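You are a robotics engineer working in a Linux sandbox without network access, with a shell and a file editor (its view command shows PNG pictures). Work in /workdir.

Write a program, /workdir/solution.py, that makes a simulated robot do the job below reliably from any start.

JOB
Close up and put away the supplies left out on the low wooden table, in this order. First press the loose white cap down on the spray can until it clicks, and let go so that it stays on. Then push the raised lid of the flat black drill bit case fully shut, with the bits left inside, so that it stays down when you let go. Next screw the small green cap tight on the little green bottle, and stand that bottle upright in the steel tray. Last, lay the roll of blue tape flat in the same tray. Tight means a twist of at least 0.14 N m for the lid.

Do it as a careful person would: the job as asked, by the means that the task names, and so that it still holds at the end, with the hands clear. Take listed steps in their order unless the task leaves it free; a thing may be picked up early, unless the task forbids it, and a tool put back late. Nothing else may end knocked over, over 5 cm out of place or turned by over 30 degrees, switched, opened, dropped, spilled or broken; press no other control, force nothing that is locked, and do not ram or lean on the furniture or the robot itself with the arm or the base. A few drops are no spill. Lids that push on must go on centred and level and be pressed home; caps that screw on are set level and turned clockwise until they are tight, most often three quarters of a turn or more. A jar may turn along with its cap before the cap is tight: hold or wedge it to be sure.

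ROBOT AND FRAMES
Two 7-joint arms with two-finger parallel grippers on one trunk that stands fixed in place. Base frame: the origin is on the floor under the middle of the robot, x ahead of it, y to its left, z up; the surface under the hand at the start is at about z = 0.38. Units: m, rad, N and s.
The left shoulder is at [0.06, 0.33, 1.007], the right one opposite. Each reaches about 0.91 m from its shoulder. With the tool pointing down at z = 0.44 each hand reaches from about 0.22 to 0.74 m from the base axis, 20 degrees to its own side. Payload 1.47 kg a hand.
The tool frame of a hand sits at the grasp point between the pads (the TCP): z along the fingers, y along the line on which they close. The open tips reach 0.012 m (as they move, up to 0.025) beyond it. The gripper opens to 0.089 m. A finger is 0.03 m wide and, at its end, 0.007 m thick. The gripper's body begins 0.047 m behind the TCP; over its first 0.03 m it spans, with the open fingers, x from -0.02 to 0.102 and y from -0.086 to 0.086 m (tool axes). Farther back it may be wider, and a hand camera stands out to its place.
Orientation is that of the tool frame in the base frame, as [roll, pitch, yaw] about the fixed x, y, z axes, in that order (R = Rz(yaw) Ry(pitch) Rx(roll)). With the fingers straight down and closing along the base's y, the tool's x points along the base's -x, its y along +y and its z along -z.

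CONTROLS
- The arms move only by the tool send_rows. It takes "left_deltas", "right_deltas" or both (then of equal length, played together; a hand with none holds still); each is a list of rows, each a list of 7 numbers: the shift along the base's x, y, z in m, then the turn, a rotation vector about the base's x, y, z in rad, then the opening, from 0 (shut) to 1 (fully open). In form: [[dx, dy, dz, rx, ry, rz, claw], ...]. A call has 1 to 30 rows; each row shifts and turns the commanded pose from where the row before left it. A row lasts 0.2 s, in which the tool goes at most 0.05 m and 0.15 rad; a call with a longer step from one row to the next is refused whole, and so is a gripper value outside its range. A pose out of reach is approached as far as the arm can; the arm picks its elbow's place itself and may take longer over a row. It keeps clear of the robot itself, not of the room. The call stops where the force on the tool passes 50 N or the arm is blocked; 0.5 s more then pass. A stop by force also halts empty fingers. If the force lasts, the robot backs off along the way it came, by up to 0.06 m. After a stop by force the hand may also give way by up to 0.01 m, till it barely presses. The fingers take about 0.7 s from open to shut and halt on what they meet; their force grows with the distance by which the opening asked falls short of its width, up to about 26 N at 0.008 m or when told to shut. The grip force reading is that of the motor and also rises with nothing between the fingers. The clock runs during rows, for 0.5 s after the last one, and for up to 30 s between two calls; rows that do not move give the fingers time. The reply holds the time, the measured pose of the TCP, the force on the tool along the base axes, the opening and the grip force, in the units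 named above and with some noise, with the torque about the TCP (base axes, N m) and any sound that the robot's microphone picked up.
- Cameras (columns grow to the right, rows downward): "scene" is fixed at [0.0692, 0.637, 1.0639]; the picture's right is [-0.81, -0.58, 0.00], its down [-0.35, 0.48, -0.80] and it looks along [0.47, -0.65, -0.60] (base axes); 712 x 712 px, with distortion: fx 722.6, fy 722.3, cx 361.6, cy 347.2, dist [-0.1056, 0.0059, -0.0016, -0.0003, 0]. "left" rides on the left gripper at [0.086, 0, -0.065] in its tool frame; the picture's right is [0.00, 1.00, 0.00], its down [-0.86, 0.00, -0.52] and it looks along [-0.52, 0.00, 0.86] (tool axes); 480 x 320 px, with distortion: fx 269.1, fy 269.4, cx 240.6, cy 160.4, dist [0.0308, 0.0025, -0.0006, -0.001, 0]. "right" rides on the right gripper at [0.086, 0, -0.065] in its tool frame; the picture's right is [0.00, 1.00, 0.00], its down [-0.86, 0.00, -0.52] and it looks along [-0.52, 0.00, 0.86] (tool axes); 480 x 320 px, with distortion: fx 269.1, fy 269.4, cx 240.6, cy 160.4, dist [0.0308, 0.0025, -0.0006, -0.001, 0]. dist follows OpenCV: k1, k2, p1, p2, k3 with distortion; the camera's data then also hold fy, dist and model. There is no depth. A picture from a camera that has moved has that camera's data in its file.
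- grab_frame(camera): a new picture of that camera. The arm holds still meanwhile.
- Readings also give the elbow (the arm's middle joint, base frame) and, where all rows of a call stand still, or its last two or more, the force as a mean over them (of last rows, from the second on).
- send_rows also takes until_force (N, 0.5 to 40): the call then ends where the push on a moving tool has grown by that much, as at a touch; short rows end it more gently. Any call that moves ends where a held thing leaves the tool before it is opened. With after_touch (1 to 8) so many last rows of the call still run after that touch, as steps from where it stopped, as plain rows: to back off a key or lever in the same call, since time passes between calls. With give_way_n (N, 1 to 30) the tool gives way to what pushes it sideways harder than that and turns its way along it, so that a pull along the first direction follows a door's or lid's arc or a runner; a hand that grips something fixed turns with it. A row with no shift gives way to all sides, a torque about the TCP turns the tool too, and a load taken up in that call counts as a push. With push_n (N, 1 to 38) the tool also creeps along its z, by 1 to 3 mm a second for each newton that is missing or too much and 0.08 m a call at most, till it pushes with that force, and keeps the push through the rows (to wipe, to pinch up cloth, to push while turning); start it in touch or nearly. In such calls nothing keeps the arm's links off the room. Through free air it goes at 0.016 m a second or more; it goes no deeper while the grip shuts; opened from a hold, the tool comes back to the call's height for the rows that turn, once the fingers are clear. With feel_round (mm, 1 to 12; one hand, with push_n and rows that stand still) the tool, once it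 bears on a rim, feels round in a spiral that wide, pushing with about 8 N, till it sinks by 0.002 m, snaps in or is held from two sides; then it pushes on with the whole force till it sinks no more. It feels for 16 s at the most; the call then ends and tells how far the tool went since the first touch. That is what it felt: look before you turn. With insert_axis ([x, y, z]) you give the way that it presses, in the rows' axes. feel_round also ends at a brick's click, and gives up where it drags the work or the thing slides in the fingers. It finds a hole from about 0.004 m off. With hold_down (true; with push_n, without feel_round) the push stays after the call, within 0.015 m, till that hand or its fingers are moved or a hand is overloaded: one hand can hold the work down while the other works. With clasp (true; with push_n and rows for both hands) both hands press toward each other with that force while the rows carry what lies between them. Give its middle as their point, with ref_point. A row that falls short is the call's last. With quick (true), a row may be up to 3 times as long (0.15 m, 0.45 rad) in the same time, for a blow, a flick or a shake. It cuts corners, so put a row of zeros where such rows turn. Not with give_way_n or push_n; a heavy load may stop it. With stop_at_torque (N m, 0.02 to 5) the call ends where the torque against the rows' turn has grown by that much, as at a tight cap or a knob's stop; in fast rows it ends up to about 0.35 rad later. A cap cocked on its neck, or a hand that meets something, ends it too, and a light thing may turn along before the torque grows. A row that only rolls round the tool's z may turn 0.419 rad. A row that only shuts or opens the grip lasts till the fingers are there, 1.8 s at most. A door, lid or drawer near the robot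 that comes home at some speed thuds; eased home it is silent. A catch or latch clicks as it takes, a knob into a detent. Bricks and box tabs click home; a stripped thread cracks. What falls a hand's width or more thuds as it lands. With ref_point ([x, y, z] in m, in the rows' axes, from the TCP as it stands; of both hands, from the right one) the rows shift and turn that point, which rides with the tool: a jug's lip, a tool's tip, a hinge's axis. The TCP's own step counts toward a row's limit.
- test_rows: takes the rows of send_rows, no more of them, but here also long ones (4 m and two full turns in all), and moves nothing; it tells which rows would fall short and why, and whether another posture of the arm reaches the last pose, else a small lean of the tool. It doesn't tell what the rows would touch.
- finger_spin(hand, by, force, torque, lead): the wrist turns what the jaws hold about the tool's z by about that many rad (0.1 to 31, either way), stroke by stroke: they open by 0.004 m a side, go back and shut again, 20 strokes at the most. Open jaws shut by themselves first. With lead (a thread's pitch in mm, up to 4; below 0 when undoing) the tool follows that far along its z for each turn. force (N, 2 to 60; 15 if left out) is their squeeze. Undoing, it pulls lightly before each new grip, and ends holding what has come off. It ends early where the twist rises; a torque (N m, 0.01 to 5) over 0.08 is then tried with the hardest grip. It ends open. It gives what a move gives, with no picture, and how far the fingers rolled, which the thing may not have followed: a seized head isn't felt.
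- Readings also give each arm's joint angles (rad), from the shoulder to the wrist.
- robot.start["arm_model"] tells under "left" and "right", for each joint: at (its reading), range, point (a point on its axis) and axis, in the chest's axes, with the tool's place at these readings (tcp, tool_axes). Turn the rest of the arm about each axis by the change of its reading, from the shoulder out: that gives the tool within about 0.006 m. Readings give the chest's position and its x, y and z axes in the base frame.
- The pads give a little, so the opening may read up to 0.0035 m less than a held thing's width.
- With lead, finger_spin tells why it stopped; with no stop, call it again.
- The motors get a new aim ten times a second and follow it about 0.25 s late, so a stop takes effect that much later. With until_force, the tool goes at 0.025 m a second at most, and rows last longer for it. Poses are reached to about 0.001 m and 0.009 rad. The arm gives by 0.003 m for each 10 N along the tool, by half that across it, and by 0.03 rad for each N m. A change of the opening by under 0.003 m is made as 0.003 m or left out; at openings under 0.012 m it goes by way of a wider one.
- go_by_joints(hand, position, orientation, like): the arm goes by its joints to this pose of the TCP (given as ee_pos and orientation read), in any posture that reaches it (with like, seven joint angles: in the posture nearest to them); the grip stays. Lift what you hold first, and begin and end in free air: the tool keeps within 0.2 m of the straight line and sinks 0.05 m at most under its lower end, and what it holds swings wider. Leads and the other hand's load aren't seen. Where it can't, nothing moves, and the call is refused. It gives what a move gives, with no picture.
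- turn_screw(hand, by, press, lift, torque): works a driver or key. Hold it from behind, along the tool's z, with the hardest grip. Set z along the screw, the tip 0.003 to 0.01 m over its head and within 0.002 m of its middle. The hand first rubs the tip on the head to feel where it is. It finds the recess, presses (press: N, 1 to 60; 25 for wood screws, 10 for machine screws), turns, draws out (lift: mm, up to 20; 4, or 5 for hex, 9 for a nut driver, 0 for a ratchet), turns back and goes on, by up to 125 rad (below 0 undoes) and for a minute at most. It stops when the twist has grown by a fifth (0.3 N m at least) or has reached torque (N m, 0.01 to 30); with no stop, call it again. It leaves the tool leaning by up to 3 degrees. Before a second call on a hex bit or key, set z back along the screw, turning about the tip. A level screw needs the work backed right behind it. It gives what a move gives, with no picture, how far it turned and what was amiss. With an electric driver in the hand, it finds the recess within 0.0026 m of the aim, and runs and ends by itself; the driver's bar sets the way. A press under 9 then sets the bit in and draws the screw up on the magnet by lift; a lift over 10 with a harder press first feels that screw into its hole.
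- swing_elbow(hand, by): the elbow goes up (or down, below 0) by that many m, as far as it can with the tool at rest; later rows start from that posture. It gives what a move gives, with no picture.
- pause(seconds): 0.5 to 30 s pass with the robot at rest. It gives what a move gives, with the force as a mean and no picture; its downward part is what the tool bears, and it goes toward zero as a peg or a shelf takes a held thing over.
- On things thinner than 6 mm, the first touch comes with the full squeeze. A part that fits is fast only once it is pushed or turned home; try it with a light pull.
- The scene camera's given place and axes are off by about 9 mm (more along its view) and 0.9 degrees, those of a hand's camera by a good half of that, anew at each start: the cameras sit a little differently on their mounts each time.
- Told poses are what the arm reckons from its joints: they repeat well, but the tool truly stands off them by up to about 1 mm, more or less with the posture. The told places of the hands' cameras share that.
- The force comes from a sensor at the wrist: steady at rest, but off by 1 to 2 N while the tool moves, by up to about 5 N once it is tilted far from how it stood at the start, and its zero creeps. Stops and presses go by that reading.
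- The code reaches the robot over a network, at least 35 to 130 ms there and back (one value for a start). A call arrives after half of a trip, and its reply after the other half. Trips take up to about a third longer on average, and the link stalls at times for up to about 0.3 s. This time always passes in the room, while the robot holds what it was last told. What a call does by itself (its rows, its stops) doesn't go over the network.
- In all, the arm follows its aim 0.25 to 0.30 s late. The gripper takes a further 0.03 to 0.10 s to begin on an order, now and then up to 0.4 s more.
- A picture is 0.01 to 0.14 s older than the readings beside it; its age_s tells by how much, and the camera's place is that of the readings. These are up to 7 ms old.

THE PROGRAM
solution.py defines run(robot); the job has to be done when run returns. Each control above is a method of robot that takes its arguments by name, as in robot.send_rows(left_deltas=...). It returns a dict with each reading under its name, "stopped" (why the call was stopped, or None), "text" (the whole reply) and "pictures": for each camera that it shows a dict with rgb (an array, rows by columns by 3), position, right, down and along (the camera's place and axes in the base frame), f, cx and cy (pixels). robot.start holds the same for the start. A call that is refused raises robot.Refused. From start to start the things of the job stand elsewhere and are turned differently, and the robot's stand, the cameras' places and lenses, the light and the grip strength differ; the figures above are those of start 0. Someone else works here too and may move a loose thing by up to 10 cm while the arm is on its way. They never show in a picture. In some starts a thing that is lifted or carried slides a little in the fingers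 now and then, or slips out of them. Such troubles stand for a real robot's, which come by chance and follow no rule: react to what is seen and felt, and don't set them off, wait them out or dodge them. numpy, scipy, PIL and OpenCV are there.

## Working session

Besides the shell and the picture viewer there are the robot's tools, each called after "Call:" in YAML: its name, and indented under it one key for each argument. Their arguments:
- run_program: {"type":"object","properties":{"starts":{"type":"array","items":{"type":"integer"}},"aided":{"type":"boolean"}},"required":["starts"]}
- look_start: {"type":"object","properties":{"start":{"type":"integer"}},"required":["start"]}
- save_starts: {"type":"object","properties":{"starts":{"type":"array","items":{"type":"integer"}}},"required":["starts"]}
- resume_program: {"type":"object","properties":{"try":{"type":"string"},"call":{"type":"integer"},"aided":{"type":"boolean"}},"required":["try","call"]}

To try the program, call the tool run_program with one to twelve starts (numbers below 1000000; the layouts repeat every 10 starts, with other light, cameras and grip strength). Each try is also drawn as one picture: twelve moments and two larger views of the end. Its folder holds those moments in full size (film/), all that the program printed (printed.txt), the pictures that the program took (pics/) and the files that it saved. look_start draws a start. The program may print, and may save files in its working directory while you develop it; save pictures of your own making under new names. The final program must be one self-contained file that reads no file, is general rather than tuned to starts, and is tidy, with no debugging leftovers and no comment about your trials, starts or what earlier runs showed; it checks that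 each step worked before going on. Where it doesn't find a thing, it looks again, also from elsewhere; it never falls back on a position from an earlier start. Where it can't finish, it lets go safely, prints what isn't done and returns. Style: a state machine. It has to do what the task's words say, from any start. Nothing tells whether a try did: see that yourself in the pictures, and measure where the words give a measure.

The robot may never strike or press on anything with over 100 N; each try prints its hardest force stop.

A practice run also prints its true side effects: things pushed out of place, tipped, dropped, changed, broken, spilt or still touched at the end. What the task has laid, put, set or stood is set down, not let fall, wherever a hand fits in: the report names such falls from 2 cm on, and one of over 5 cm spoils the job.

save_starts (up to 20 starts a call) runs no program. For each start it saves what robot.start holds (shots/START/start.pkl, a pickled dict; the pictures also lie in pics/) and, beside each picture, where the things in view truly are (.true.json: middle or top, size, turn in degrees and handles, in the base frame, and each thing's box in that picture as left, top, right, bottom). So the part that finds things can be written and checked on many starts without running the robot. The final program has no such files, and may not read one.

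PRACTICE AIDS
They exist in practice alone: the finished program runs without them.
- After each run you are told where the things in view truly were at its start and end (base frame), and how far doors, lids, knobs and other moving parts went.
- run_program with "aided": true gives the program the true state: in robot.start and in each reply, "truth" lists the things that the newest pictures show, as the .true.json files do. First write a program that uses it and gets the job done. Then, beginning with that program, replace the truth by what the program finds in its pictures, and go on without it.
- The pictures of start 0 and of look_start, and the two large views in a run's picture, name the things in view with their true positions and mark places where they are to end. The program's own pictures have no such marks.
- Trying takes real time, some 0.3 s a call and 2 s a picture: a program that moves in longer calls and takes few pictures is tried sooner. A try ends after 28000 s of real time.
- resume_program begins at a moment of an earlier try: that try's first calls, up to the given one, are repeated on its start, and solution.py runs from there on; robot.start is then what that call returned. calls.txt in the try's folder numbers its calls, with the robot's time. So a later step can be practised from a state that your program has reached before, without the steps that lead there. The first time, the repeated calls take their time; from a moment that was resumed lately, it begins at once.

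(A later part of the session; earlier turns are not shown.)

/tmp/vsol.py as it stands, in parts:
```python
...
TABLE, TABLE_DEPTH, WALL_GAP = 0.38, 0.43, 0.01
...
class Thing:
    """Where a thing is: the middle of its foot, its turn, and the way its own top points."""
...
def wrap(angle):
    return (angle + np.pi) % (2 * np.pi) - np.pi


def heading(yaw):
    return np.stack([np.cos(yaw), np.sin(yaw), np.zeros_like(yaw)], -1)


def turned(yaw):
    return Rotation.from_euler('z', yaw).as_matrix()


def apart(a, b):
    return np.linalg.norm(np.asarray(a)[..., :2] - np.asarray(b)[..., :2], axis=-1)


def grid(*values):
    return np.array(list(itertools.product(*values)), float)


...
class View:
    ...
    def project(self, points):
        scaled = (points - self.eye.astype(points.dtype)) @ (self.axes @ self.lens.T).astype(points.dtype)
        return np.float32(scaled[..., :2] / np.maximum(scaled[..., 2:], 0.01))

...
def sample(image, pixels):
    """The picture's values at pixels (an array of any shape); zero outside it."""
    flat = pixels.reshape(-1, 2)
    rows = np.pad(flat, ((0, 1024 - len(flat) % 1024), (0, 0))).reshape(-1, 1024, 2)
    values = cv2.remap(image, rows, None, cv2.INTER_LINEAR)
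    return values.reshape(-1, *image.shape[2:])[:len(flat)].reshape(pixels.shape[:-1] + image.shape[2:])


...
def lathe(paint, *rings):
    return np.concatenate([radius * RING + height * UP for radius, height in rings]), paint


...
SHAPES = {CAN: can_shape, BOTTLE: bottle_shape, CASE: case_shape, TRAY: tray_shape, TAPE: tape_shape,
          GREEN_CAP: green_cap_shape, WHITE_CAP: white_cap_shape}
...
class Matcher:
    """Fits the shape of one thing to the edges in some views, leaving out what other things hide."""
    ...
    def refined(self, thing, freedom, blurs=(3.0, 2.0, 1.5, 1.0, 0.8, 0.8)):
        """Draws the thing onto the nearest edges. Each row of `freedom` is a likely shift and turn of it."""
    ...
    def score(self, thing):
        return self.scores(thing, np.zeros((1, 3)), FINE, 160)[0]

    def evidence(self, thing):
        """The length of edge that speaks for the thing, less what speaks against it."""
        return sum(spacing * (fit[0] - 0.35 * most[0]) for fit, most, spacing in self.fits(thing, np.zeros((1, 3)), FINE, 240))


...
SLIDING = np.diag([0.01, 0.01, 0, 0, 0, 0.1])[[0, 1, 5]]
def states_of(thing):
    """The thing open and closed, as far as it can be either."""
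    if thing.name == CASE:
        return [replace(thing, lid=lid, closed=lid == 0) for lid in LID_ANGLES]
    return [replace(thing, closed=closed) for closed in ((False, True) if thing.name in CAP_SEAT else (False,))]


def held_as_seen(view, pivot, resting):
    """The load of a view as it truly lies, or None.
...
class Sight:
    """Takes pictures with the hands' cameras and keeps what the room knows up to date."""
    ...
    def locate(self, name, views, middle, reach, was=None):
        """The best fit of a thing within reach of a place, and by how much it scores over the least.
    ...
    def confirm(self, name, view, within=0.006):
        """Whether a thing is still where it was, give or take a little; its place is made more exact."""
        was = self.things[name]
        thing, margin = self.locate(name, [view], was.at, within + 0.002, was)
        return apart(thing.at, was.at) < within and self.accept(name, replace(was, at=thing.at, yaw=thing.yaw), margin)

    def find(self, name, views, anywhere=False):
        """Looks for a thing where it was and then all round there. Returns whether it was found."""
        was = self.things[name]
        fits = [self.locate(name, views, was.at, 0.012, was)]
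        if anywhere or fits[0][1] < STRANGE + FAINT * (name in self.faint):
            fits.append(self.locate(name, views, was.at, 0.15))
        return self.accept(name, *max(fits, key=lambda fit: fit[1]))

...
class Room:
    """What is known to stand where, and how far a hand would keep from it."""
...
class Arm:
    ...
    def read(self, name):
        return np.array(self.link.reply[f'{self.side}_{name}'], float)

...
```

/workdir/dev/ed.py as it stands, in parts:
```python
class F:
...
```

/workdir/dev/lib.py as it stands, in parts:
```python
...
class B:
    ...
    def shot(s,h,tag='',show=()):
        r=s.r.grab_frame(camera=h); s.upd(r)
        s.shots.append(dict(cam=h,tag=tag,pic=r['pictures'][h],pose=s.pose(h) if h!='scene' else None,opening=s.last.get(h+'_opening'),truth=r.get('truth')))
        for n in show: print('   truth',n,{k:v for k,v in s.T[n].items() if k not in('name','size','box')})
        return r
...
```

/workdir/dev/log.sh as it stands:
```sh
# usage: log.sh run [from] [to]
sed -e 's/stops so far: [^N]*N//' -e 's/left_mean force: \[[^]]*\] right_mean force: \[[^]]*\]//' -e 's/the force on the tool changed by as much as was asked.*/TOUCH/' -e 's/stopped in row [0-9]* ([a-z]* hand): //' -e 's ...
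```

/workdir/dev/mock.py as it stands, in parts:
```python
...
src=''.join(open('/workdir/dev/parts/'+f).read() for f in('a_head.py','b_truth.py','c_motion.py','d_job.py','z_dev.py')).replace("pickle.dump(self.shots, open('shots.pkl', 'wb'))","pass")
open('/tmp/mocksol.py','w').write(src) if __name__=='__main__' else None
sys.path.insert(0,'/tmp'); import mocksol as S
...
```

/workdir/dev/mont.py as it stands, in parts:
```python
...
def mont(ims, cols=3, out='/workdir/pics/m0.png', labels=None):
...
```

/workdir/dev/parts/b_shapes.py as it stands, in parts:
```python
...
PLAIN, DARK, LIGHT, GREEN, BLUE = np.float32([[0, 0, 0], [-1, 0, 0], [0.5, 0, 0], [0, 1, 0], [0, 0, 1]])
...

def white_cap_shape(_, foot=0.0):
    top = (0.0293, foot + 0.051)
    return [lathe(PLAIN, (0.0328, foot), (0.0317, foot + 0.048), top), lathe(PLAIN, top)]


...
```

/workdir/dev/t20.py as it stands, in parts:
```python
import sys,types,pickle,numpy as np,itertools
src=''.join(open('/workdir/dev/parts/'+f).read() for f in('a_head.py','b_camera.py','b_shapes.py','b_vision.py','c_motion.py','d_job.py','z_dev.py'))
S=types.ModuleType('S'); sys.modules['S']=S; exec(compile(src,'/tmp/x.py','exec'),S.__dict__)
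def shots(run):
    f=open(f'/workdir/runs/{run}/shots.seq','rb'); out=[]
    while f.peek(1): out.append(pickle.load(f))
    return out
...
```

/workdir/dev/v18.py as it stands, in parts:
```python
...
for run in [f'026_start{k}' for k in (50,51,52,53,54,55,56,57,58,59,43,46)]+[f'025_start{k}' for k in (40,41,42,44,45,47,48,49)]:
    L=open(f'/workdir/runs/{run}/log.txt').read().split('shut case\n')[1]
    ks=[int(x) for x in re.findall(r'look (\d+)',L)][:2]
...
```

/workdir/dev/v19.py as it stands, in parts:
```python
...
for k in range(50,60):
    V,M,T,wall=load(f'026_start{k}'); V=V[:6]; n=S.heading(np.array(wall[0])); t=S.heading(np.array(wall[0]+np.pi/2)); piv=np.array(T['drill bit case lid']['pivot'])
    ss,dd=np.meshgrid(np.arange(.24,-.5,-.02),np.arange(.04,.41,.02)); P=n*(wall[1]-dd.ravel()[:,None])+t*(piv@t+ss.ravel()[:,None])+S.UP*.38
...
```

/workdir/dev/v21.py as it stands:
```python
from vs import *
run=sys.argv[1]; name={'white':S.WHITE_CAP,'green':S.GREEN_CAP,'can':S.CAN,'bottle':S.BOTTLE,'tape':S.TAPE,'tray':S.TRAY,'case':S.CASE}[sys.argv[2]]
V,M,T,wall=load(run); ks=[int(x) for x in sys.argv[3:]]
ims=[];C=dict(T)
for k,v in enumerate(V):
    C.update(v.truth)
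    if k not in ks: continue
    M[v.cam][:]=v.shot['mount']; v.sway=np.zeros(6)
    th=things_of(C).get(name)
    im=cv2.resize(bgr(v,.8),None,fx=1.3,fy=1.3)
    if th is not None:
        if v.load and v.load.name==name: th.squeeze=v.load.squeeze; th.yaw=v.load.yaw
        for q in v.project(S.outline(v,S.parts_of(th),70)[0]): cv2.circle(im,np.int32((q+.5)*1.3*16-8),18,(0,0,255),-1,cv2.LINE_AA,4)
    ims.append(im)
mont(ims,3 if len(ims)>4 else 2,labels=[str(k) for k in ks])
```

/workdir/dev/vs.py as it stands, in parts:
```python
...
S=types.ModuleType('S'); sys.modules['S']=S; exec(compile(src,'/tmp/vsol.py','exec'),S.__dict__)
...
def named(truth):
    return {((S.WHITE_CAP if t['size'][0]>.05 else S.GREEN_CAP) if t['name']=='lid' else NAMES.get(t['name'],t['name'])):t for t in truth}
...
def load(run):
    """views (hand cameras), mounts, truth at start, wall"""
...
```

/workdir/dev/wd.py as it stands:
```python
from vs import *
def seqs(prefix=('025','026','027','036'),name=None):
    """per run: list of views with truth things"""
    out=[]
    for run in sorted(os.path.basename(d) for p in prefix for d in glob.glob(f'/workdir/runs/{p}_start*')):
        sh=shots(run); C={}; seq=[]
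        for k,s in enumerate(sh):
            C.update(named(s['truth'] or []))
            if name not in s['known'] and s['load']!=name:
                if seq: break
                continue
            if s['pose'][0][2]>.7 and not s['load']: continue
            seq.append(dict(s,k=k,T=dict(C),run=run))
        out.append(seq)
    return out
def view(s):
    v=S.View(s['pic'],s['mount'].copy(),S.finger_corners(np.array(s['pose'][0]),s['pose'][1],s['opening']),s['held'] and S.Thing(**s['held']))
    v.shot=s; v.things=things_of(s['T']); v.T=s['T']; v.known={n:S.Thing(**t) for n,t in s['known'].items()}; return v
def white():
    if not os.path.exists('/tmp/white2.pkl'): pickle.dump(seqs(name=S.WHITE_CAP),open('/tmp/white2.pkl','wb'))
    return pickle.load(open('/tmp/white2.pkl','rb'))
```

View /workdir/pics/m0.png

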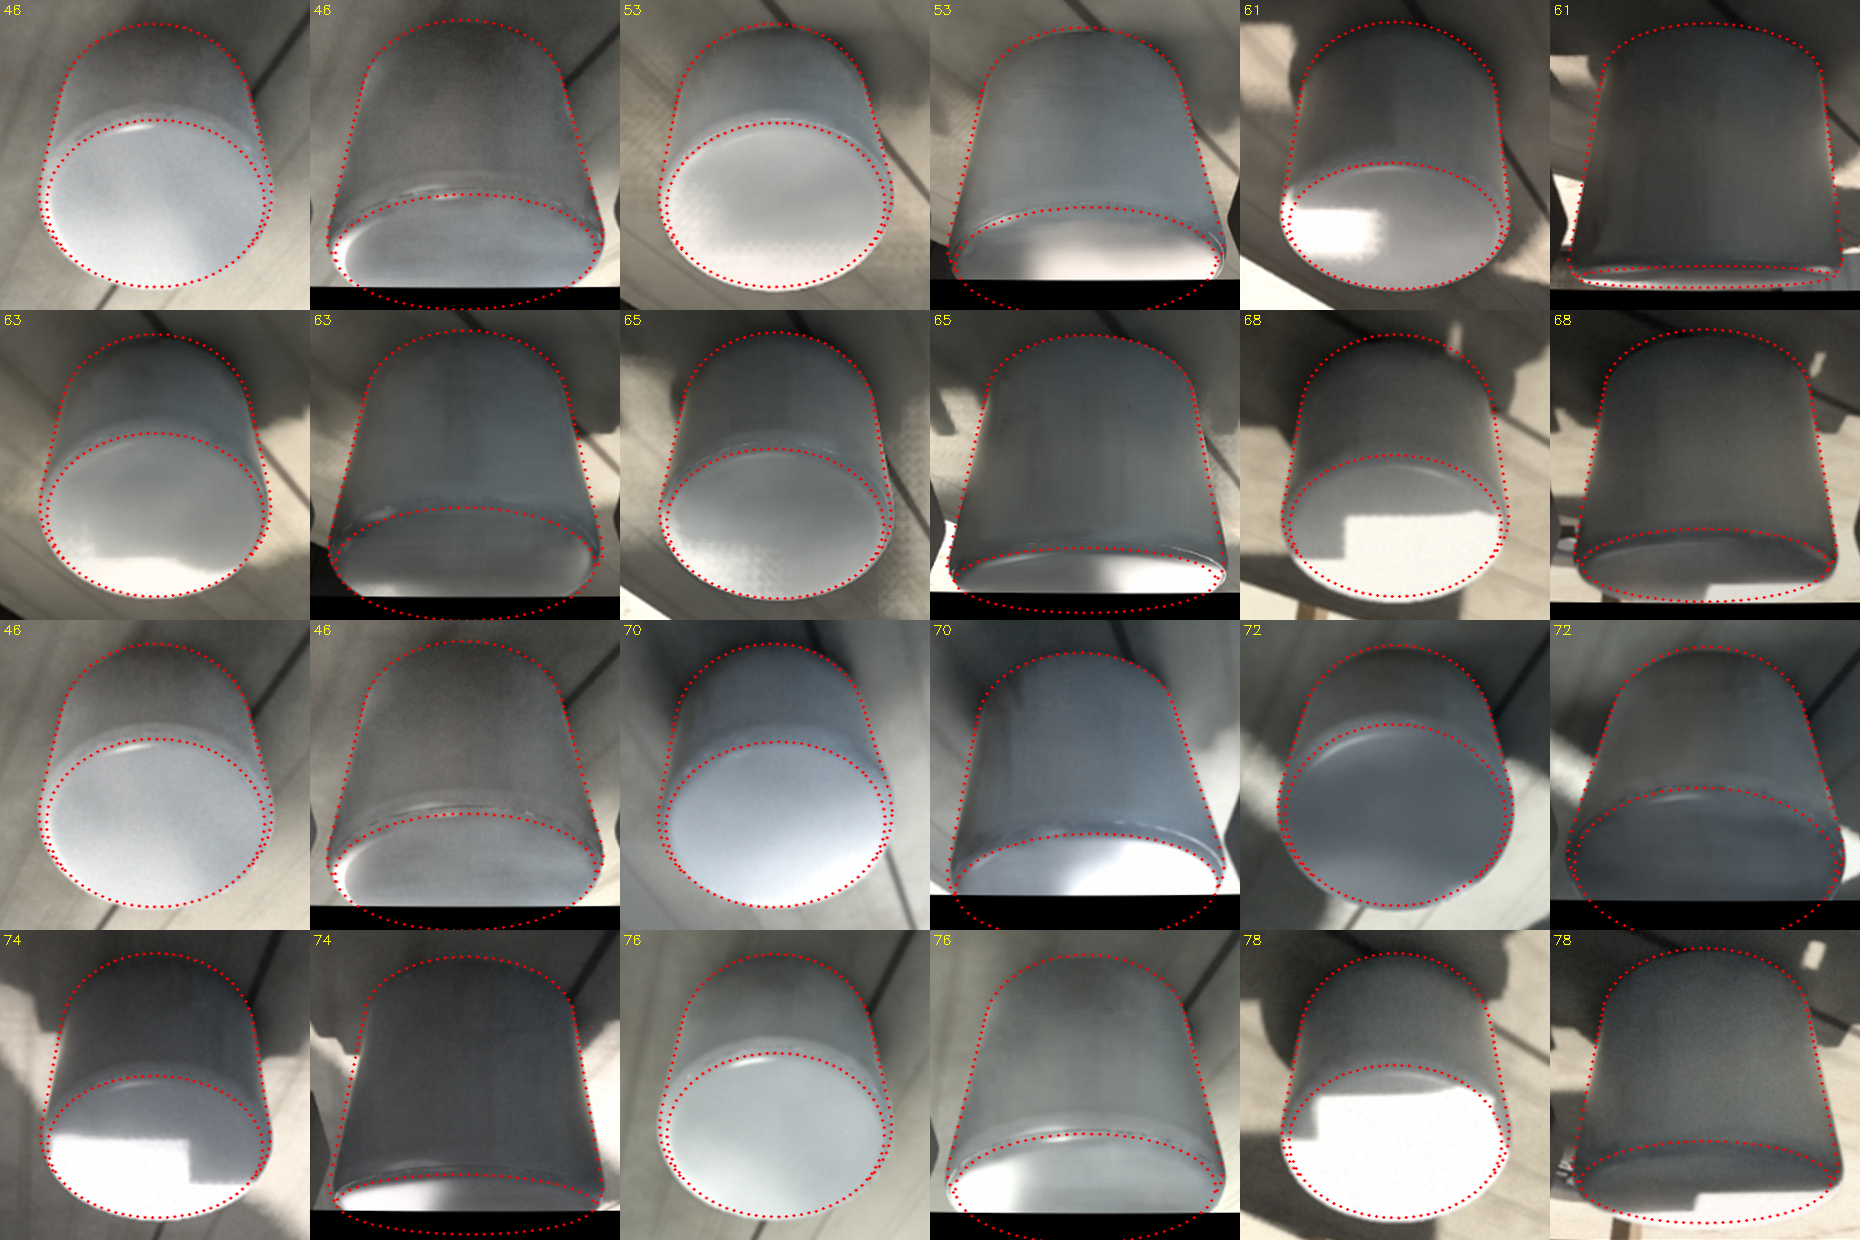

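```bash
cd /workdir/dev; cat > rp.py <<'E'
"""chains of looks (find, confirm, confirm) from aided runs"""
from wd import *
import re
def chains(prefix):
    out=[]
    for run in sorted(os.path.basename(d) for p in prefix for d in glob.glob(f'/workdir/runs/{p}_start*')):
        sh=shots(run); C={}; Ts=[]
        for s in sh: C.update(named(s['truth'] or [])); Ts.append(dict(C))
        k=-1; cur={}; state=''
        for l in open(f'/workdir/runs/{run}/log.txt'):
            if not l.startswith(' '): state=l.strip()
            m=re.match(r'\s+look (\d+)',l)
            if m: k=int(m[1])
            m=re.match(r'\s+SEE (.+) reach ([\d.]+)',l)
            if m and float(m[2])<.1:
                name,reach=m[1],float(m[2]); s=dict(sh[k],k=k,T=Ts[k],run=run,reach=reach,name=name,state=state)
                if name not in s['known']: continue
                if reach==.012 or name not in cur or cur[name][-1]['k']<k-2: cur[name]=[s]; out.append(cur[name])
                else: cur[name].append(s)
    return [c for c in out if len(c)>1]
def get():
    if not os.path.exists('/tmp/chains.pkl'): pickle.dump(chains(('025','026','027','036')),open('/tmp/chains.pkl','wb'))
    return pickle.load(open('/tmp/chains.pkl','rb'))
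def sight_for(s):
    room=S.Room(); room.things.update({n:S.Thing(**t) for n,t in s['known'].items()})
    room.wall=(-.579,0.604+(np.array(s['T']['drill bit case lid']['pivot'][:2])-[0.538,0.06])@S.heading(np.array(-.579))[:2])
    return S.Sight(None,room)
S.report=lambda *a:None
def play(c):
    sg=sight_for(c[0]); name=c[0]['name']; out=[]
    for i,s in enumerate(c):
        v=view(s)
        ok=sg.find(name,[v]) if s['reach']==.012 else sg.confirm(name,v,s['reach']-.002)
        yaw=np.arctan2(-s['pose'][1][0,1],s['pose'][1][1,1])
        out.append((ok,*(1000*(sg.things[name].at-s['T'][name]['centre'])@S.turned(yaw))[:2]))
    return np.array(out)
def summary(C,R,show=3):
    import collections
    G=collections.defaultdict(list)
    for c,r in zip(C,R): G[c[0]['name'],c[0]['state']].append((c,r))
    for key,g in sorted(G.items()):
        E=np.array([r[-1,1:] for c,r in g]); F=np.array([r[0,1:] for c,r in g]); n=np.linalg.norm(E,axis=1); o=np.argsort(-n)[:show]
        print('%-30s n%3d first %5.1f+-%.1f  last ahead %5.1f+-%.1f side %5.1f+-%.1f fails %d worst'%(' / '.join(key),len(g),F[:,0].mean(),F[:,0].std(),E[:,0].mean(),E[:,0].std(),E[:,1].mean(),E[:,1].std(),sum((r[:,0]==0).sum() for c,r in g)),' '.join('%s:%.1f'%(g[i][0][0]['run'][1:3]+'_'+g[i][0][0]['run'][9:],n[i]) for i in o))
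def run_all(names=None):
    from multiprocessing import Pool
    C=[c for c in get() if not names or c[0]['name'] in names]
    with Pool(2) as p: R=p.map(play,C)
    summary(C,R); return C,R
if __name__=='__main__': run_all()
E
time OMP_NUM_THREADS=1 python3 rp.py 2>&1 | cut -c1-200 | head -30
```

```text
bottle / seat green cap        n 42 first   0.3+-0.8  last ahead   0.1+-0.7 side   0.4+-0.6 fails 2 worst 27_62:2.1 25_40:1.7 25_41:1.7
bottle / stage bottle          n 86 first   0.0+-0.8  last ahead   2.0+-1.5 side   0.5+-0.9 fails 0 worst 25_45:6.4 36_70:5.3 27_60:5.0
bottle / stow bottle           n 41 first   0.0+-0.7  last ahead   0.3+-0.8 side   0.1+-0.9 fails 0 worst 27_63:2.4 36_46:1.9 27_52:1.9
green cap / fetch green cap    n 41 first   0.3+-0.7  last ahead   0.4+-0.9 side   0.6+-0.6 fails 0 worst 27_52:2.5 27_62:2.3 36_78:2.3
spray can / fit white cap      n 46 first   0.5+-0.7  last ahead   0.2+-0.7 side   0.3+-0.7 fails 0 worst 27_68:2.5 36_71:2.1 36_71:2.0
tape / stow tape               n 40 first   0.5+-0.7  last ahead   0.7+-0.8 side   0.5+-0.5 fails 0 worst 27_68:2.7 27_53:2.6 27_52:2.3
tray / stow bottle             n 41 first   0.7+-0.7  last ahead   0.7+-0.7 side  -0.0+-0.9 fails 0 worst 27_69:2.8 26_51:2.5 27_52:2.4
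tray / stow tape               n 39 first   0.7+-0.9  last ahead   0.6+-1.0 side   0.7+-0.7 fails 0 worst 27_67:2.5 26_54:2.4 27_63:2.3
white cap / fetch white cap    n 47 first   1.1+-1.4  last ahead   0.7+-2.1 side   0.6+-0.8 fails 3 worst 36_71:9.6 36_73:5.0 36_71:4.9
real	1m22.634s
user	2m31.341s
sys	0m3.784s
```

```bash
cd /workdir/dev; cat > t21.py <<'E'
import rp
from rp import *
def shape(rings,inner):
    def f(_,foot=0.0):
        return [S.lathe(S.PLAIN,*[(r,foot+h) for r,h in rings])]+([S.lathe(S.PLAIN,(inner[0],foot+inner[1]))] if inner else [])
    return f
R0=[(0.0328,0),(0.0317,0.048),(0.0293,0.051)]
R1=[(0.033,0),(0.032,0.048),(0.030,0.051)]
R2=[(0.033,0),(0.0322,0.048),(0.0305,0.0513)]
for nm,r,i in(('none',R0,None),('in.0305',R0,(.0305,.0497)),('R1 none',R1,None),('R1 in',R1,(.030,.051)),('R2 none',R2,None)):
    S.SHAPES[S.WHITE_CAP]=shape(r,i); print(nm); run_all([S.WHITE_CAP])
E
time OMP_NUM_THREADS=1 python3 t21.py 2>&1 | cut -c1-200 | head -30
```

```text
none
white cap / fetch white cap    n 47 first   1.3+-0.9  last ahead   0.9+-0.6 side   0.5+-0.5 fails 0 worst 27_69:2.4 25_44:2.2 27_52:2.1
in.0305
white cap / fetch white cap    n 47 first   1.1+-1.4  last ahead   1.1+-0.9 side   0.6+-0.7 fails 4 worst 27_52:4.5 26_52:4.4 36_73:3.7
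R1 none
white cap / fetch white cap    n 47 first   0.9+-1.2  last ahead   1.3+-0.7 side   0.5+-0.5 fails 0 worst 25_45:2.6 27_69:2.6 25_44:2.5
R1 in
white cap / fetch white cap    n 47 first   0.9+-1.7  last ahead   0.9+-1.9 side   0.5+-0.7 fails 4 worst 36_71:7.6 36_71:4.9 27_60:4.8
R2 none
white cap / fetch white cap    n 47 first   0.6+-1.2  last ahead   1.1+-1.4 side   0.4+-0.6 fails 2 worst 36_71:4.9 36_71:3.6 36_71:2.9
real	0m34.750s
user	1m2.428s
sys	0m2.475s
```

```bash
cd /workdir/dev; cat > t22.py <<'E'
"""white cap: survey margins, can open/closed, held fit - by shape variant"""
from rp import *
from multiprocessing import Pool
RUNS=sorted(os.path.basename(d) for p in('027','036') for d in glob.glob(f'/workdir/runs/{p}_start*'))
def shape(rings,inner):
    def f(_,foot=0.0):
        return [S.lathe(S.PLAIN,*[(r,foot+h) for r,h in rings])]+([S.lathe(S.PLAIN,(inner[0],foot+inner[1]))] if inner else [])
    return f
R0=[(0.0328,0),(0.0317,0.048),(0.0293,0.051)]
VAR=[shape(R0,R0[2]),shape(R0,None)]
def one(run):
    sh=shots(run); C={}
    for s in sh: C.update(named(s['truth'] or [])); s['T']=dict(C)
    mount={s['cam']:s['mount'] for s in sh[8:]}
    if len(mount)<2: return None
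    V=[view(dict(s,mount=mount[s['cam']])) for s in sh[:8]]
    last=[view(s) for s in sh[-8:]] if 'job is done' in open(f'/workdir/runs/{run}/log.txt').read() else None
    H=[view(s) for s in sh if s['load']==S.WHITE_CAP][:4]
    k=[i for i,s in enumerate(sh) if S.CAN in s['known'] and s['known'][S.CAN]['closed']]
    out=[]
    for f in VAR:
        S.SHAPES[S.WHITE_CAP]=S.white_cap_shape=f
        sg=sight_for(sh[8]); true=sg.things.pop(S.WHITE_CAP)
        th,m=sg.locate(S.WHITE_CAP,V,(.45,0),.65); row=[m+.37,1000*S.apart(th.at,sh[8]['T'][S.WHITE_CAP]['centre'])]
        if last:
            sg=sight_for(sh[-9]); th,m=sg.locate(S.WHITE_CAP,last,(.45,0),.65); row+=[m+.37]
            M=S.Matcher(last,[t for n,t in sg.things.items() if n not in(S.CAN,S.TRAY)]); e=[M.evidence(M.refined(t,S.SLIDING[:2])) for t in S.states_of(sg.things[S.CAN])]; row+=[e[0]/e[1]]
        else: row+=[np.nan]*2
        if k:
            s=sh[k[0]]; sg=sight_for(s); M=S.Matcher([view(s)],[t for n,t in sg.things.items() if n not in(S.CAN,S.TRAY)]); F=[M.refined(t,S.SLIDING[:2]) for t in S.states_of(sg.things[S.CAN])]; row+=[M.score(F[1]),M.evidence(F[0]),M.evidence(F[1])]
        else: row+=[np.nan]*3
        E=[]
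        for i,v in enumerate(H):
            t=v.T[S.WHITE_CAP]; true=np.array(t['centre'])-[0,0,.0255]; v.load.at=true.copy()
            h=S.held_as_seen(v,v.shot['pose'][0],i==0); E.append(np.nan if h is None else 1000*np.linalg.norm(h.at-true))
        out.append(row+E)
    return run,np.array(out)
with Pool(2) as p:
    np.set_printoptions(precision=2,linewidth=220)
    for r in p.imap(one,RUNS):
        if r: print(r[0][-2:],' | '.join(' '.join('%5.2f'%x if abs(x)<10 else '%5.0f'%x for x in row) for row in r[1]))
E
time OMP_NUM_THREADS=1 python3 t22.py 2>&1 | cut -c1-200 | head -30
```

```text
46  0.71  0.66   nan   nan  0.55   148   300  0.70  0.72  0.94  0.99 |  0.72  0.46   nan   nan  0.64   148   336  0.52  0.70  0.51  7.65
52  0.56  0.97  0.25  0.47  0.48    11   205  2.14  3.67  2.23  2.64 |  0.59  0.94  0.31  0.49  0.55    11   214  2.16  4.01  2.22  7.27
53  0.68  1.00  0.28  0.58  0.60   137   371  1.11  1.74  2.53  2.25 |  0.68  1.25  0.33  0.59  0.66   137   363  1.08  1.92  2.46  8.24
60  0.70  1.73  0.26  0.63  0.52    76   262  3.15  2.13  2.22  3.44 |  0.72  1.23  0.36  0.61  0.59    76   277  1.46  2.43  1.69  0.17
61  0.62  0.58  0.35  0.45  0.57   160   358  0.65  0.77  0.14  1.28 |  0.63  0.26  0.38  0.46  0.65   160   375  0.63  2.72  2.53  2.23
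62  0.70  0.85  0.26  0.43  0.47    38   189  0.64  1.42  2.19  1.82 |  0.70  1.14  0.31  0.47  0.55    38   223  0.73  1.15  2.46  5.38
63  0.62  1.99  0.29  0.44  0.57    62   325  0.53  1.58  0.59  0.15 |  0.63  1.35  0.33  0.46  0.62    62   316  0.53  1.14  1.11  0.74
64  0.65  1.86  0.21  0.71  0.55   189   314  0.92  1.30  1.27  1.35 |  0.63  1.81  0.29  0.70  0.63   189   338  0.93  1.17  1.22  1.14
65  0.60  1.11  0.26  0.55  0.51   135   272  1.07  1.41  2.09  0.98 |  0.62  0.78  0.37  0.55  0.60   135   311  1.10  0.95  2.10  3.99
67  0.57  1.94  0.28  0.51  0.49    83   224  1.17  0.65  1.29  1.11 |  0.60  1.00  0.33  0.52  0.56    83   259  1.24  0.68  1.35  1.25
68  0.54  1.10  0.32  0.83  0.56   174   311  2.29  2.18  0.55  1.21 |  0.58  2.14  0.42  0.80  0.65   174   345  2.03  1.93  0.91  2.19
69  0.68  2.61  0.31  0.64  0.45    84   179  1.93  1.87  2.10  2.22 |  0.71  2.77  0.39  0.60  0.52    84   210  1.97  1.86  1.94  2.11
46  0.72  0.78  0.25  0.62  0.53   146   284  0.32  0.30  0.68   nan |  0.73  0.43  0.32  0.63  0.62   146   320  0.25  0.53  0.32  8.32
66  0.66  2.42  0.30  0.61  0.53   119   275  1.96  1.30  2.43  0.66 |  0.70  1.65  0.40  0.63  0.59   119   282  1.89  1.39  0.92  0.85
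70  0.66  0.87  0.30  0.51  0.57   173   335  0.75  0.70  0.89  0.52 |  0.68  0.29  0.45  0.49  0.64   173   349  0.76  0.52  0.88  0.75
72  0.70  0.51  0.23  0.41  0.41    51   122  0.75  1.63  2.68  2.60 |  0.72  0.82  0.31  0.41  0.49    51   168  0.72  0.81  2.35  6.95
73  0.65  0.63   nan   nan  0.48    69   216  1.50  2.78  2.30   nan |  0.70  0.83   nan   nan  0.56    69   264  1.15  2.42  1.79  4.15
74  0.60  1.21  0.24  0.64  0.55   187   325  1.46  0.69  2.67  0.13 |  0.59  0.33  0.32  0.66  0.63   187   348  1.51  2.28  0.53  6.10
75  0.55  0.49  0.24  0.49  0.55   168   314  0.74  2.15  0.31  1.89 |  0.60  0.99  0.31  0.50  0.63   168   344  0.73  2.18  0.21  1.95
76  0.69  0.71  0.35  0.61  0.55   171   312  0.88  0.82  0.91   nan |  0.71  0.74  0.39  0.61  0.62   171   323  0.97  0.67  0.55  0.06
77  0.71  1.39  0.32  0.44  0.54   149   296  1.10  0.79  0.82  1.00 |  0.78  1.47  0.36  0.43  0.64   149   341  1.02  0.82  0.87  1.13
78  0.50  1.98  0.31  0.91  0.48   133   223  0.43  1.49  0.95  1.38 |  0.56  1.74  0.40  0.86  0.57   133   264  0.43  1.47  0.97  1.52
79  0.62  1.66  0.33  0.62  0.52   173   290  0.50  2.03  2.18  2.65 |  0.65  0.88  0.38  0.63  0.60   173   318  0.52  1.09  1.64  0.92
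real	1m6.831s
user	2m9.548s
sys	0m0.834s
```

```bash
cd /workdir/dev; python3 - <<'E'
from ed import F
f=F('b_shapes.py')
f.rep('''def white_cap_shape(_, foot=0.0):
    top = (0.0293, foot + 0.051)
    return [lathe(PLAIN, (0.0328, foot), (0.0317, foot + 0.048), top), lathe(PLAIN, top)]
''','''def white_cap_shape(cap, foot=0.0):
    """The rounded edge of its top tells how high a lifted cap is, but is too soft to tell how far off it stands."""
    top = (0.0293, foot + 0.051)
    edge = [lathe(PLAIN, top)] if cap.at[2] > TABLE + 0.01 else []
    return [lathe(PLAIN, (0.0328, foot), (0.0317, foot + 0.048), top), *edge]
''')
E
cat ed.py; cat > t23.py <<'E'
from rp import *
import rp
def rep(sight,views,best,scores,reach): print('   ',best.at,best.closed,np.round(scores,2),reach)
C=[c for c in get() if c[0]['name']==S.BOTTLE and c[0]['state']=='seat green cap']
for c in C:
    r=play(c)
    if (r[:,0]==0).any():
        print(c[0]['run'],[s['k'] for s in c],r); S.report=rep; play(c); S.report=lambda *a:None
E
python3 t23.py 2>&1 | head -30
```

```text
class F:
    def __init__(s,n): s.p='/workdir/dev/parts/'+n; s.s=open(s.p).read()
    def rep(s,a,b):
        assert s.s.count(a)==1,(s.s.count(a),a); s.s=s.s.replace(a,b); open(s.p,'w').write(s.s)
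    def span(s,a,b,new):
        i=s.s.index(a); j=s.s.index(b,i) if b else len(s.s); s.s=s.s[:i]+new+s.s[j:]; open(s.p,'w').write(s.s)
036_start78 [32, 33] [[ 1.      0.4914 -0.5128]
 [ 0.      0.4919 -0.5123]]
    [ 0.5793 -0.0918  0.38  ] False [ 0.4   0.99 -0.17] 0.012
    [ 0.5793 -0.0918  0.38  ] False [ 0.4   0.99 -0.17] 0.15
    [ 0.5792 -0.092   0.38  ] True [0.35 0.96 0.98] 0.008
036_start78 [34, 35] [[ 1.      0.3836 -0.4162]
 [ 0.      0.3836 -0.4162]]
    [ 0.5795 -0.0918  0.38  ] False [ 0.42  0.99 -0.14] 0.012
    [ 0.5795 -0.0918  0.38  ] False [ 0.42  0.99 -0.14] 0.15
    [ 0.5795 -0.0921  0.38  ] False [0.35 0.98 0.86] 0.008
```

```bash
cd /workdir/dev; python3 v21.py 036_start78 bottle 32 33 35 37 2>&1 | head; sh log.sh 036_start78 215 262 | cut -c1-160
```

```text
215 HELD green cap 0.50 [-0.  -0.3  0.5] lean 0.00 true [-1.8 -0.7  0.6] tilt 0
216 SEE bottle reach 0.008 [ 0.5792 -0.092   0.38  ]   [0.35 0.98 0.97] err [-0.8 -0. ]
217 l 213.0 [0.5779,-0.0916,0.5765] yaw -2.61 tilt 0.00 F [0.0,0.7,0.1] Tz 0.01 o 0.0272 q [0.3,1.6,0.9,0.9,-1.2,1.1,1.6]
218 try left cost 0.00 [ 0.5793 -0.0918  0.5265  2.8717  0.    ]
219 l 214.6 [0.5802,-0.092,0.5774] yaw -2.61 tilt 0.00 F [0.3,0.3,-0.1] Tz 0.01 o 0.0272 q [0.3,1.6,0.9,0.9,-1.2,1.1,1.6]
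220 look 34
221 HELD green cap 0.53 [-0.1 -0.1 -0.6] lean -0.00 true [-2.   0.  -0.5] tilt 0
222 SEE bottle reach 0.012 [ 0.5794 -0.0918  0.38  ]   [ 0.42  0.99 -0.13] err [-0.6  0.2]
223 SEE bottle reach 0.15 [ 0.5794 -0.0918  0.38  ]   [ 0.42  0.99 -0.13] err [-0.6  0.2]
224 l 216.3 [0.5792,-0.0913,0.5471] yaw -2.61 tilt 0.00 F [0.0,0.5,0.3] Tz 0.01 o 0.0272 q [0.3,1.7,0.9,0.8,-1.2,1.0,1.6]
225 look 35
226 HELD green cap 0.52 [-0.1  0.1  0.5] lean -0.00 true [-1.1 -0.6  0.4] tilt 0
227 SEE bottle reach 0.008 [ 0.5794 -0.0921  0.38  ]   [0.35 0.98 0.9 ] err [-0.6 -0.1]
228 l 217.4 [0.5787,-0.0923,0.5461] yaw -2.61 tilt 0.00 F [0.1,0.6,0.0] Tz 0.01 o 0.0272 q [0.3,1.7,0.9,0.8,-1.2,1.0,1.6]
229 l 218.9 [0.5791,-0.0915,0.5363] yaw -2.61 tilt 0.00 F [0.4,0.6,0.2] Tz 0.02 o 0.0272 q [0.3,1.7,0.9,0.8,-1.1,1.0,1.5] TOUCH
230 look 36
231 HELD green cap 0.35 [-0.   0.  -0.1] lean -0.00 true [-2.1 -0.3 -0.3] tilt 0
232 lowered True height 10.3
233 l 225.6 [0.5767,-0.0933,0.527] yaw -2.61 tilt 0.00 F [1.1,-0.5,0.7] Tz -0.01 o 0.0272 q [0.4,1.7,0.9,0.7,-1.1,1.0,1.5] the left tool went since the first to
234 l 226.4 [0.5766,-0.0931,0.5265] yaw -2.61 tilt 0.00 F [0.2,0.4,0.0] Tz 0.01 o 0.0404 q [0.4,1.7,0.9,0.7,-1.1,1.0,1.5]
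235 tighten
236 l 227.2 [0.578,-0.0927,0.5258] yaw -2.61 tilt 0.00 F [0.4,0.3,-0.2] Tz 0.01 o 0.0404 q [0.4,1.7,0.9,0.7,-1.1,1.0,1.5]
237 l 228.4 [0.5791,-0.0926,0.526] yaw -2.61 tilt 0.00 F [0.0,1.8,1.0] Tz 0.02 o 0.0272 q [0.4,1.7,0.9,0.7,-1.1,1.0,1.5]
238 l 230.6 [0.579,-0.0924,0.5256] yaw 2.87 tilt 0.00 F [0.8,3.0,0.0] Tz 0.04 o 0.0272 q [0.4,1.7,0.9,0.7,-1.1,1.0,0.7]
239 screwed 0.80 twist 0.03 holder 0.09
240 l 231.6 [0.5786,-0.0933,0.5255] yaw 2.87 tilt 0.00 F [0.4,0.4,0.0] Tz 0.02 o 0.0404 q [0.4,1.7,0.9,0.7,-1.1,1.0,0.7]
241 l 233.6 [0.5781,-0.0933,0.5256] yaw -2.61 tilt 0.00 F [0.3,0.3,0.0] Tz 0.01 o 0.0404 q [0.4,1.7,0.9,0.7,-1.1,1.0,1.5]
242 l 234.5 [0.5781,-0.0931,0.5256] yaw -2.61 tilt 0.00 F [-0.2,1.2,0.3] Tz 0.03 o 0.0276 q [0.4,1.7,0.9,0.7,-1.1,1.0,1.5]
243 l 236.7 [0.5777,-0.092,0.525] yaw 2.87 tilt 0.00 F [-0.5,2.7,0.6] Tz 0.04 o 0.0276 q [0.4,1.7,0.9,0.7,-1.1,1.0,0.7]
244 screwed 1.60 twist 0.03 holder 0.07
245 l 237.7 [0.5786,-0.093,0.5255] yaw 2.87 tilt 0.01 F [0.5,0.9,0.3] Tz 0.01 o 0.0396 q [0.4,1.7,0.9,0.7,-1.1,1.0,0.7]
246 l 239.8 [0.5786,-0.0922,0.5255] yaw -2.61 tilt 0.01 F [0.4,0.4,-0.1] Tz 0.01 o 0.0396 q [0.4,1.7,0.9,0.7,-1.1,1.0,1.5]
247 l 240.8 [0.5779,-0.0932,0.5255] yaw -2.61 tilt 0.00 F [0.4,0.9,0.5] Tz 0.01 o 0.0276 q [0.4,1.7,0.9,0.7,-1.1,1.0,1.5]
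248 l 243.0 [0.578,-0.0925,0.525] yaw 2.87 tilt 0.01 F [-0.7,3.1,0.3] Tz 0.04 o 0.0276 q [0.4,1.7,0.9,0.7,-1.1,1.0,0.7]
249 screwed 2.40 twist 0.03 holder 0.06
250 l 244.0 [0.5784,-0.093,0.5257] yaw 2.87 tilt 0.01 F [-0.1,0.6,0.0] Tz 0.01 o 0.0396 q [0.4,1.7,0.9,0.7,-1.1,1.0,0.7]
251 l 246.0 [0.5784,-0.0929,0.5253] yaw -2.61 tilt 0.00 F [0.1,0.5,0.1] Tz 0.02 o 0.0396 q [0.4,1.7,0.9,0.7,-1.1,1.0,1.5]
252 l 247.0 [0.5788,-0.0927,0.5258] yaw -2.61 tilt 0.00 F [0.2,1.3,0.2] Tz 0.02 o 0.0272 q [0.4,1.7,0.9,0.7,-1.1,1.0,1.5]
253 l 249.2 [0.5786,-0.0921,0.5254] yaw 2.87 tilt 0.00 F [0.3,2.2,-0.1] Tz 0.02 o 0.0272 q [0.4,1.7,0.9,0.7,-1.1,1.0,0.7]
254 screwed 3.20 twist 0.00 holder 0.11
255 l 250.2 [0.5779,-0.093,0.5256] yaw 2.87 tilt 0.01 F [0.5,0.4,-0.1] Tz 0.01 o 0.0396 q [0.4,1.7,0.9,0.7,-1.1,1.0,0.7]
256 l 252.2 [0.5776,-0.0928,0.5253] yaw -2.61 tilt 0.00 F [0.2,0.3,0.2] Tz 0.02 o 0.0396 q [0.4,1.7,0.9,0.7,-1.1,1.0,1.5]
257 l 253.2 [0.5781,-0.0926,0.5257] yaw -2.61 tilt 0.00 F [0.0,0.4,0.4] Tz 0.01 o 0.0272 q [0.4,1.7,0.9,0.7,-1.1,1.0,1.5]
258 l 255.5 [0.5788,-0.0924,0.5253] yaw 2.87 tilt 0.00 F [0.4,3.2,0.0] Tz 0.04 o 0.0272 q [0.4,1.7,0.9,0.7,-1.1,1.0,0.7]
259 screwed 4.00 twist 0.02 holder 0.06
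260 l 256.4 [0.5784,-0.0932,0.5254] yaw 2.87 tilt 0.01 F [0.3,0.6,0.1] Tz 0.01 o 0.0404 q [0.4,1.7,0.9,0.7,-1.1,1.0,0.7]
261 l 258.4 [0.5783,-0.0936,0.5261] yaw -2.61 tilt 0.00 F [0.3,0.6,0.0] Tz 0.01 o 0.0404 q [0.4,1.7,0.9,0.7,-1.1,1.0,1.5]
262 l 259.2 [0.5783,-0.0931,0.5246] yaw -2.61 tilt 0.00 F [0.4,0.4,0.1] Tz 0.01 o 0.0404 q [0.4,1.7,0.9,0.7,-1.1,1.0,1.5]
```

View /workdir/pics/m0.png

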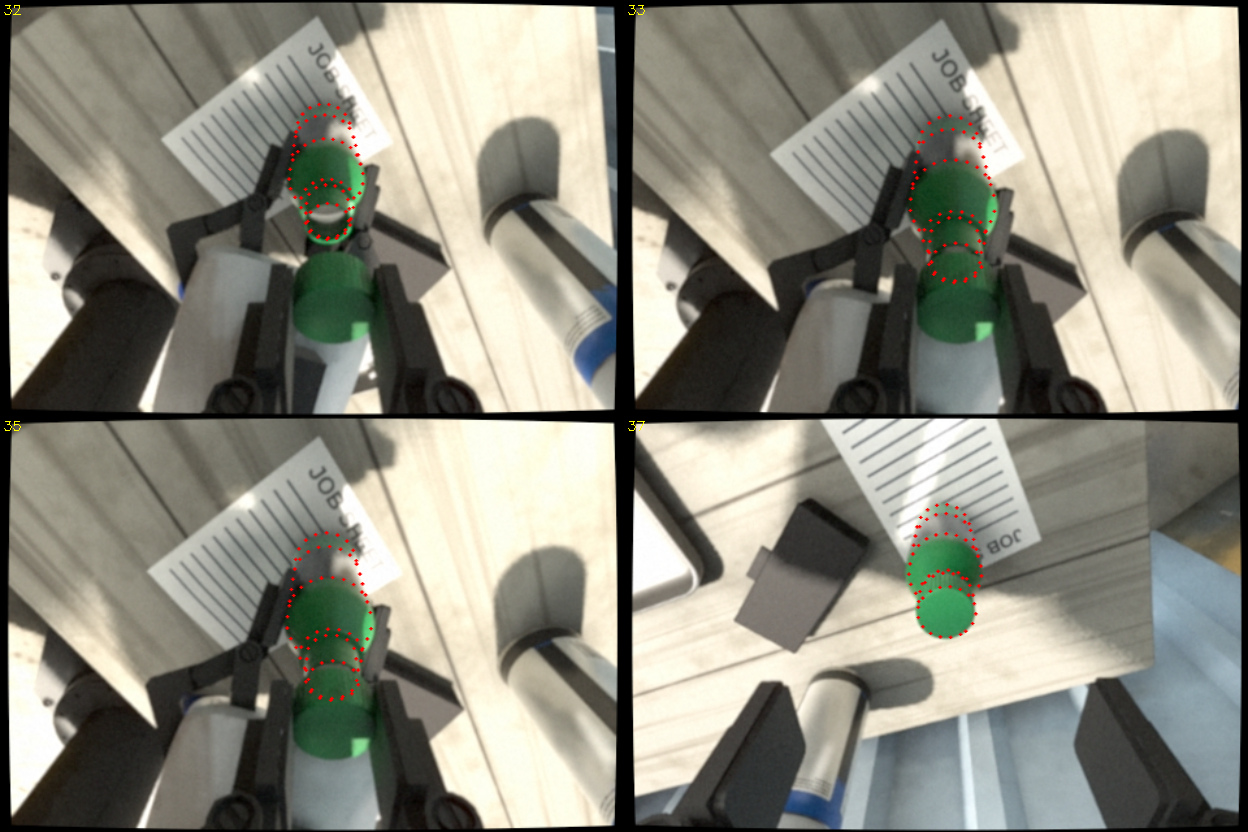

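```bash
cd /workdir/dev; cat > t24.py <<'E'
from rp import *
RUNS=sorted(os.path.basename(d) for p in('027','036') for d in glob.glob(f'/workdir/runs/{p}_start*'))
im=np.full((len(RUNS)*40,620,3),255,np.uint8); crops=[]
for r,run in enumerate(RUNS):
    sh=shots(run); C={}
    for s in sh: C.update(named(s['truth'] or [])); s['T']=dict(C)
    mount={s['cam']:s['mount'] for s in sh[8:]}
    if len(mount)<2: continue
    views=[view(dict(s,mount=mount[s['cam']])) for s in sh[:8]]
    sg=sight_for(sh[8]); tray=sg.things[S.TRAY]; along=np.arange(-0.058, 0.0581, 0.002)
    local = np.array([[S.grid(along, [side * y], [0.012]) for y in (0.042, 0.024)] for side in (-1, 1)])
    rough, seen = 0.0, 1e-6
    for v in views:
        pixels = v.project(tray.at + local @ S.turned(tray.yaw).T)
        grey, clear = S.sample(v.tints, pixels)[..., 0], S.sample(v.clear, pixels).min(-1, keepdims=True)
        rough, seen = rough + clear * np.tanh(np.abs(np.gradient(grey, axis=-1)) / 0.1), seen + clear
    ex = cv2.blur(-np.diff(rough / seen, axis=1)[:, 0], (7, 1)); side=np.clip(ex,0,None).sum(1).argmax()
    B={tuple(t['centre']):t for s in sh[:12] for t in s['truth'] if t['name']=='box bolt'}
    flip=1 if side else -1
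    e=ex[side][::flip]
    print(run[-2:],[(((np.array(c)-tray.at)@S.turned(tray.yaw))*flip*1000).round()[:2].tolist()+[round(np.degrees(S.wrap(np.radians(t['yaw'])-tray.yaw+(np.pi if flip<0 else 0))))] for c,t in B.items()],' '.join('%2d'%max(0,round(10*x/e.max())) for x in e[::2]))
    if r%4==0:
        P=np.float32(S.grid(np.arange(-.07,.07,.0005),np.arange(-.09,.09,.0005),[.012])[:,[1,0,2]]*[flip,flip,1]@S.turned(tray.yaw).T+tray.at).reshape(280,360,3)
        v=min(views,key=lambda v:S.apart(v.eye,tray.at)+10*(S.sample(v.clear,v.project(P)).mean()<.95)); crops.append(S.sample(bgr(v),v.project(P)))
mont(crops,3)
E
python3 t24.py 2>&1 | head -30
```

```text
46 [[10.0, 41.0, -35], [-40.0, 42.0, -35]]  0  0  4  9  9 10  9  6  4  2  1  1  2  4  6  7  8 10  8  8  5  3  1  1  1  2  3  5  8  8
52 [[-40.0, 40.0, -36], [10.0, 41.0, -35]]  3  4  4  5  6  7  9  8  6  3  0  0  2  4  5  5  6  7  8 10  7  5  2  0  0  0  1  3  5  6
53 [[10.0, 42.0, -35], [-40.0, 42.0, -35]]  2  3  5  8  8  9 10  7  5  3  1  1  2  5  7  7  8  8 10  9  5  3  0  0  0  0  0  0  0  0
60 [[10.0, 42.0, -35], [-40.0, 40.0, 36]]  7  7  6  5  6  7  8 10  9  7  4  1  0  2  3  5  6  7  8 10  9  6  4  1  0  0  0  1  2  3
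61 [[-40.0, 41.0, -35], [10.0, 41.0, -35]]  0  1  2  4  6  8  9  7  5  2  0  1  1  2  3  4  7  8 10  9  7  5  2  1  0  0  0  0  0  0
62 [[-40.0, 41.0, -36], [10.0, 41.0, -35]]  3  3  5  7  7  8 10  8  7  4  1  1  2  4  6  7  8  7  9  9  7  5  1  0  0  1  1  3  5  6
63 [[11.0, 41.0, -35], [-39.0, 41.0, -35]]  2  4  5  8  8  8  9  7  5  3  1  1  2  5  6  7  8  8 10  9  7  4  1  0  0  0  0  0  0  0
64 [[-41.0, 42.0, -35], [9.0, 41.0, -35]]  4  4  5  6  7  9 10  9  7  5  2  0  1  4  6  7  8  8  9  9  7  5  3  1  1  1  0  0  0  0
65 [[10.0, 41.0, -36], [-40.0, 41.0, -36]]  4  4  3  5  6  8 10  7  6  2  0  1  1  3  3  3  5  6  9  9  7  4  1  0  0  0  0  0  0  0
67 [[-41.0, 41.0, -36], [10.0, 40.0, -36]]  4  4  4  5  5  7  9  7  6  3  2  3  3  3  3  4  6  7  9  9  7  5  2  1  1  0  1  0  0  0
68 [[-42.0, 42.0, -35], [8.0, 41.0, -35]]  2  3  5  7  6  8 10  8  7  3  1  0  0  0  2  4  5  5  7  7  6  4  0  0  0  0  0  1  1  1
69 [[10.0, 42.0, -35], [-39.0, 43.0, -35]]  2  3  3  5  6  8  7  6  4  3  1  0  0  1  3  4  5  6  7  9 10  7  5  2  1  0  0  0  1  1
46 [[10.0, 41.0, -35], [-40.0, 42.0, -35]]  0  0  3  7  9 10  9  6  4  2  1  1  2  3  5  6  9 10  9  7  4  2  1  0  0  1  2  6  8  9
66 [[-41.0, 41.0, -35], [9.0, 41.0, -35]]  2  2  4  7  8  9  8  6  4  2  0  0  3  7  8 10 10  9  9  8  5  4  2  1  1  1  2  5  8  9
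70 [[10.0, 41.0, -35], [-40.0, 39.0, 36]]  6  6  4  3  5  6  7  8  8  7  4  2  1  2  4  5  7  7  8 10 10  7  5  2  1  1  1  1  2  3
72 [[-40.0, 41.0, -36], [10.0, 42.0, -35]]  2  2  5  7  8  7  8  6  5  3  1  1  2  5  6  7  8  7  8 10  8  7  3  1  1  1  1  2  3  4
73 [[9.0, 41.0, -35], [-41.0, 41.0, -35]]  7  6  7  8  7  8  9  7  5  2  0  0  2  5  6  7  8  8 10  9  7  4  2  2  4  4  2  0  0  0
74 [[9.0, 41.0, -35], [-41.0, 42.0, -35]]  3  4  5  6  6  9  9  8  6  5  2  1  2  4  6  7  8  8  9 10  8  5  3  1  1  1  1  2  3  3
75 [[10.0, 41.0, -35], [-41.0, 40.0, -35]]  3  4  4  6  7  8  9  7  6  3  1  0  1  2  3  4  7  8 10  9  7  5  2  0  0  0  1  1  0  0
76 [[10.0, 42.0, -35], [-40.0, 43.0, -35]]  0  0  3  6  8 10  9  7  5  3  0  0  1  3  4  6  8  9  9  9  5  4  2  1  1  1  2  3  4  4
77 [[-40.0, 42.0, -35], [11.0, 42.0, -35]]  2  1  1  2  3  5  8  7  8  5  4  2  2  3  3  5  7  7  9 10  8  6  3  1  0  0  0  0  0  0
78 [[-41.0, 42.0, -35], [9.0, 41.0, -35]]  8  8  7  6  4  7  9  8  6  2  0  0  1  5  6  7  6  6  9  9  7  4  1  1  0  0  0  1  2  3
79 [[9.0, 41.0, -35], [-41.0, 41.0, -35]]  3  4  2  2  4  6  8 10  8  6  3  1  0  2  3  5  6  7  8 10  9  6  4  1  1  1  1  1  1  1
```

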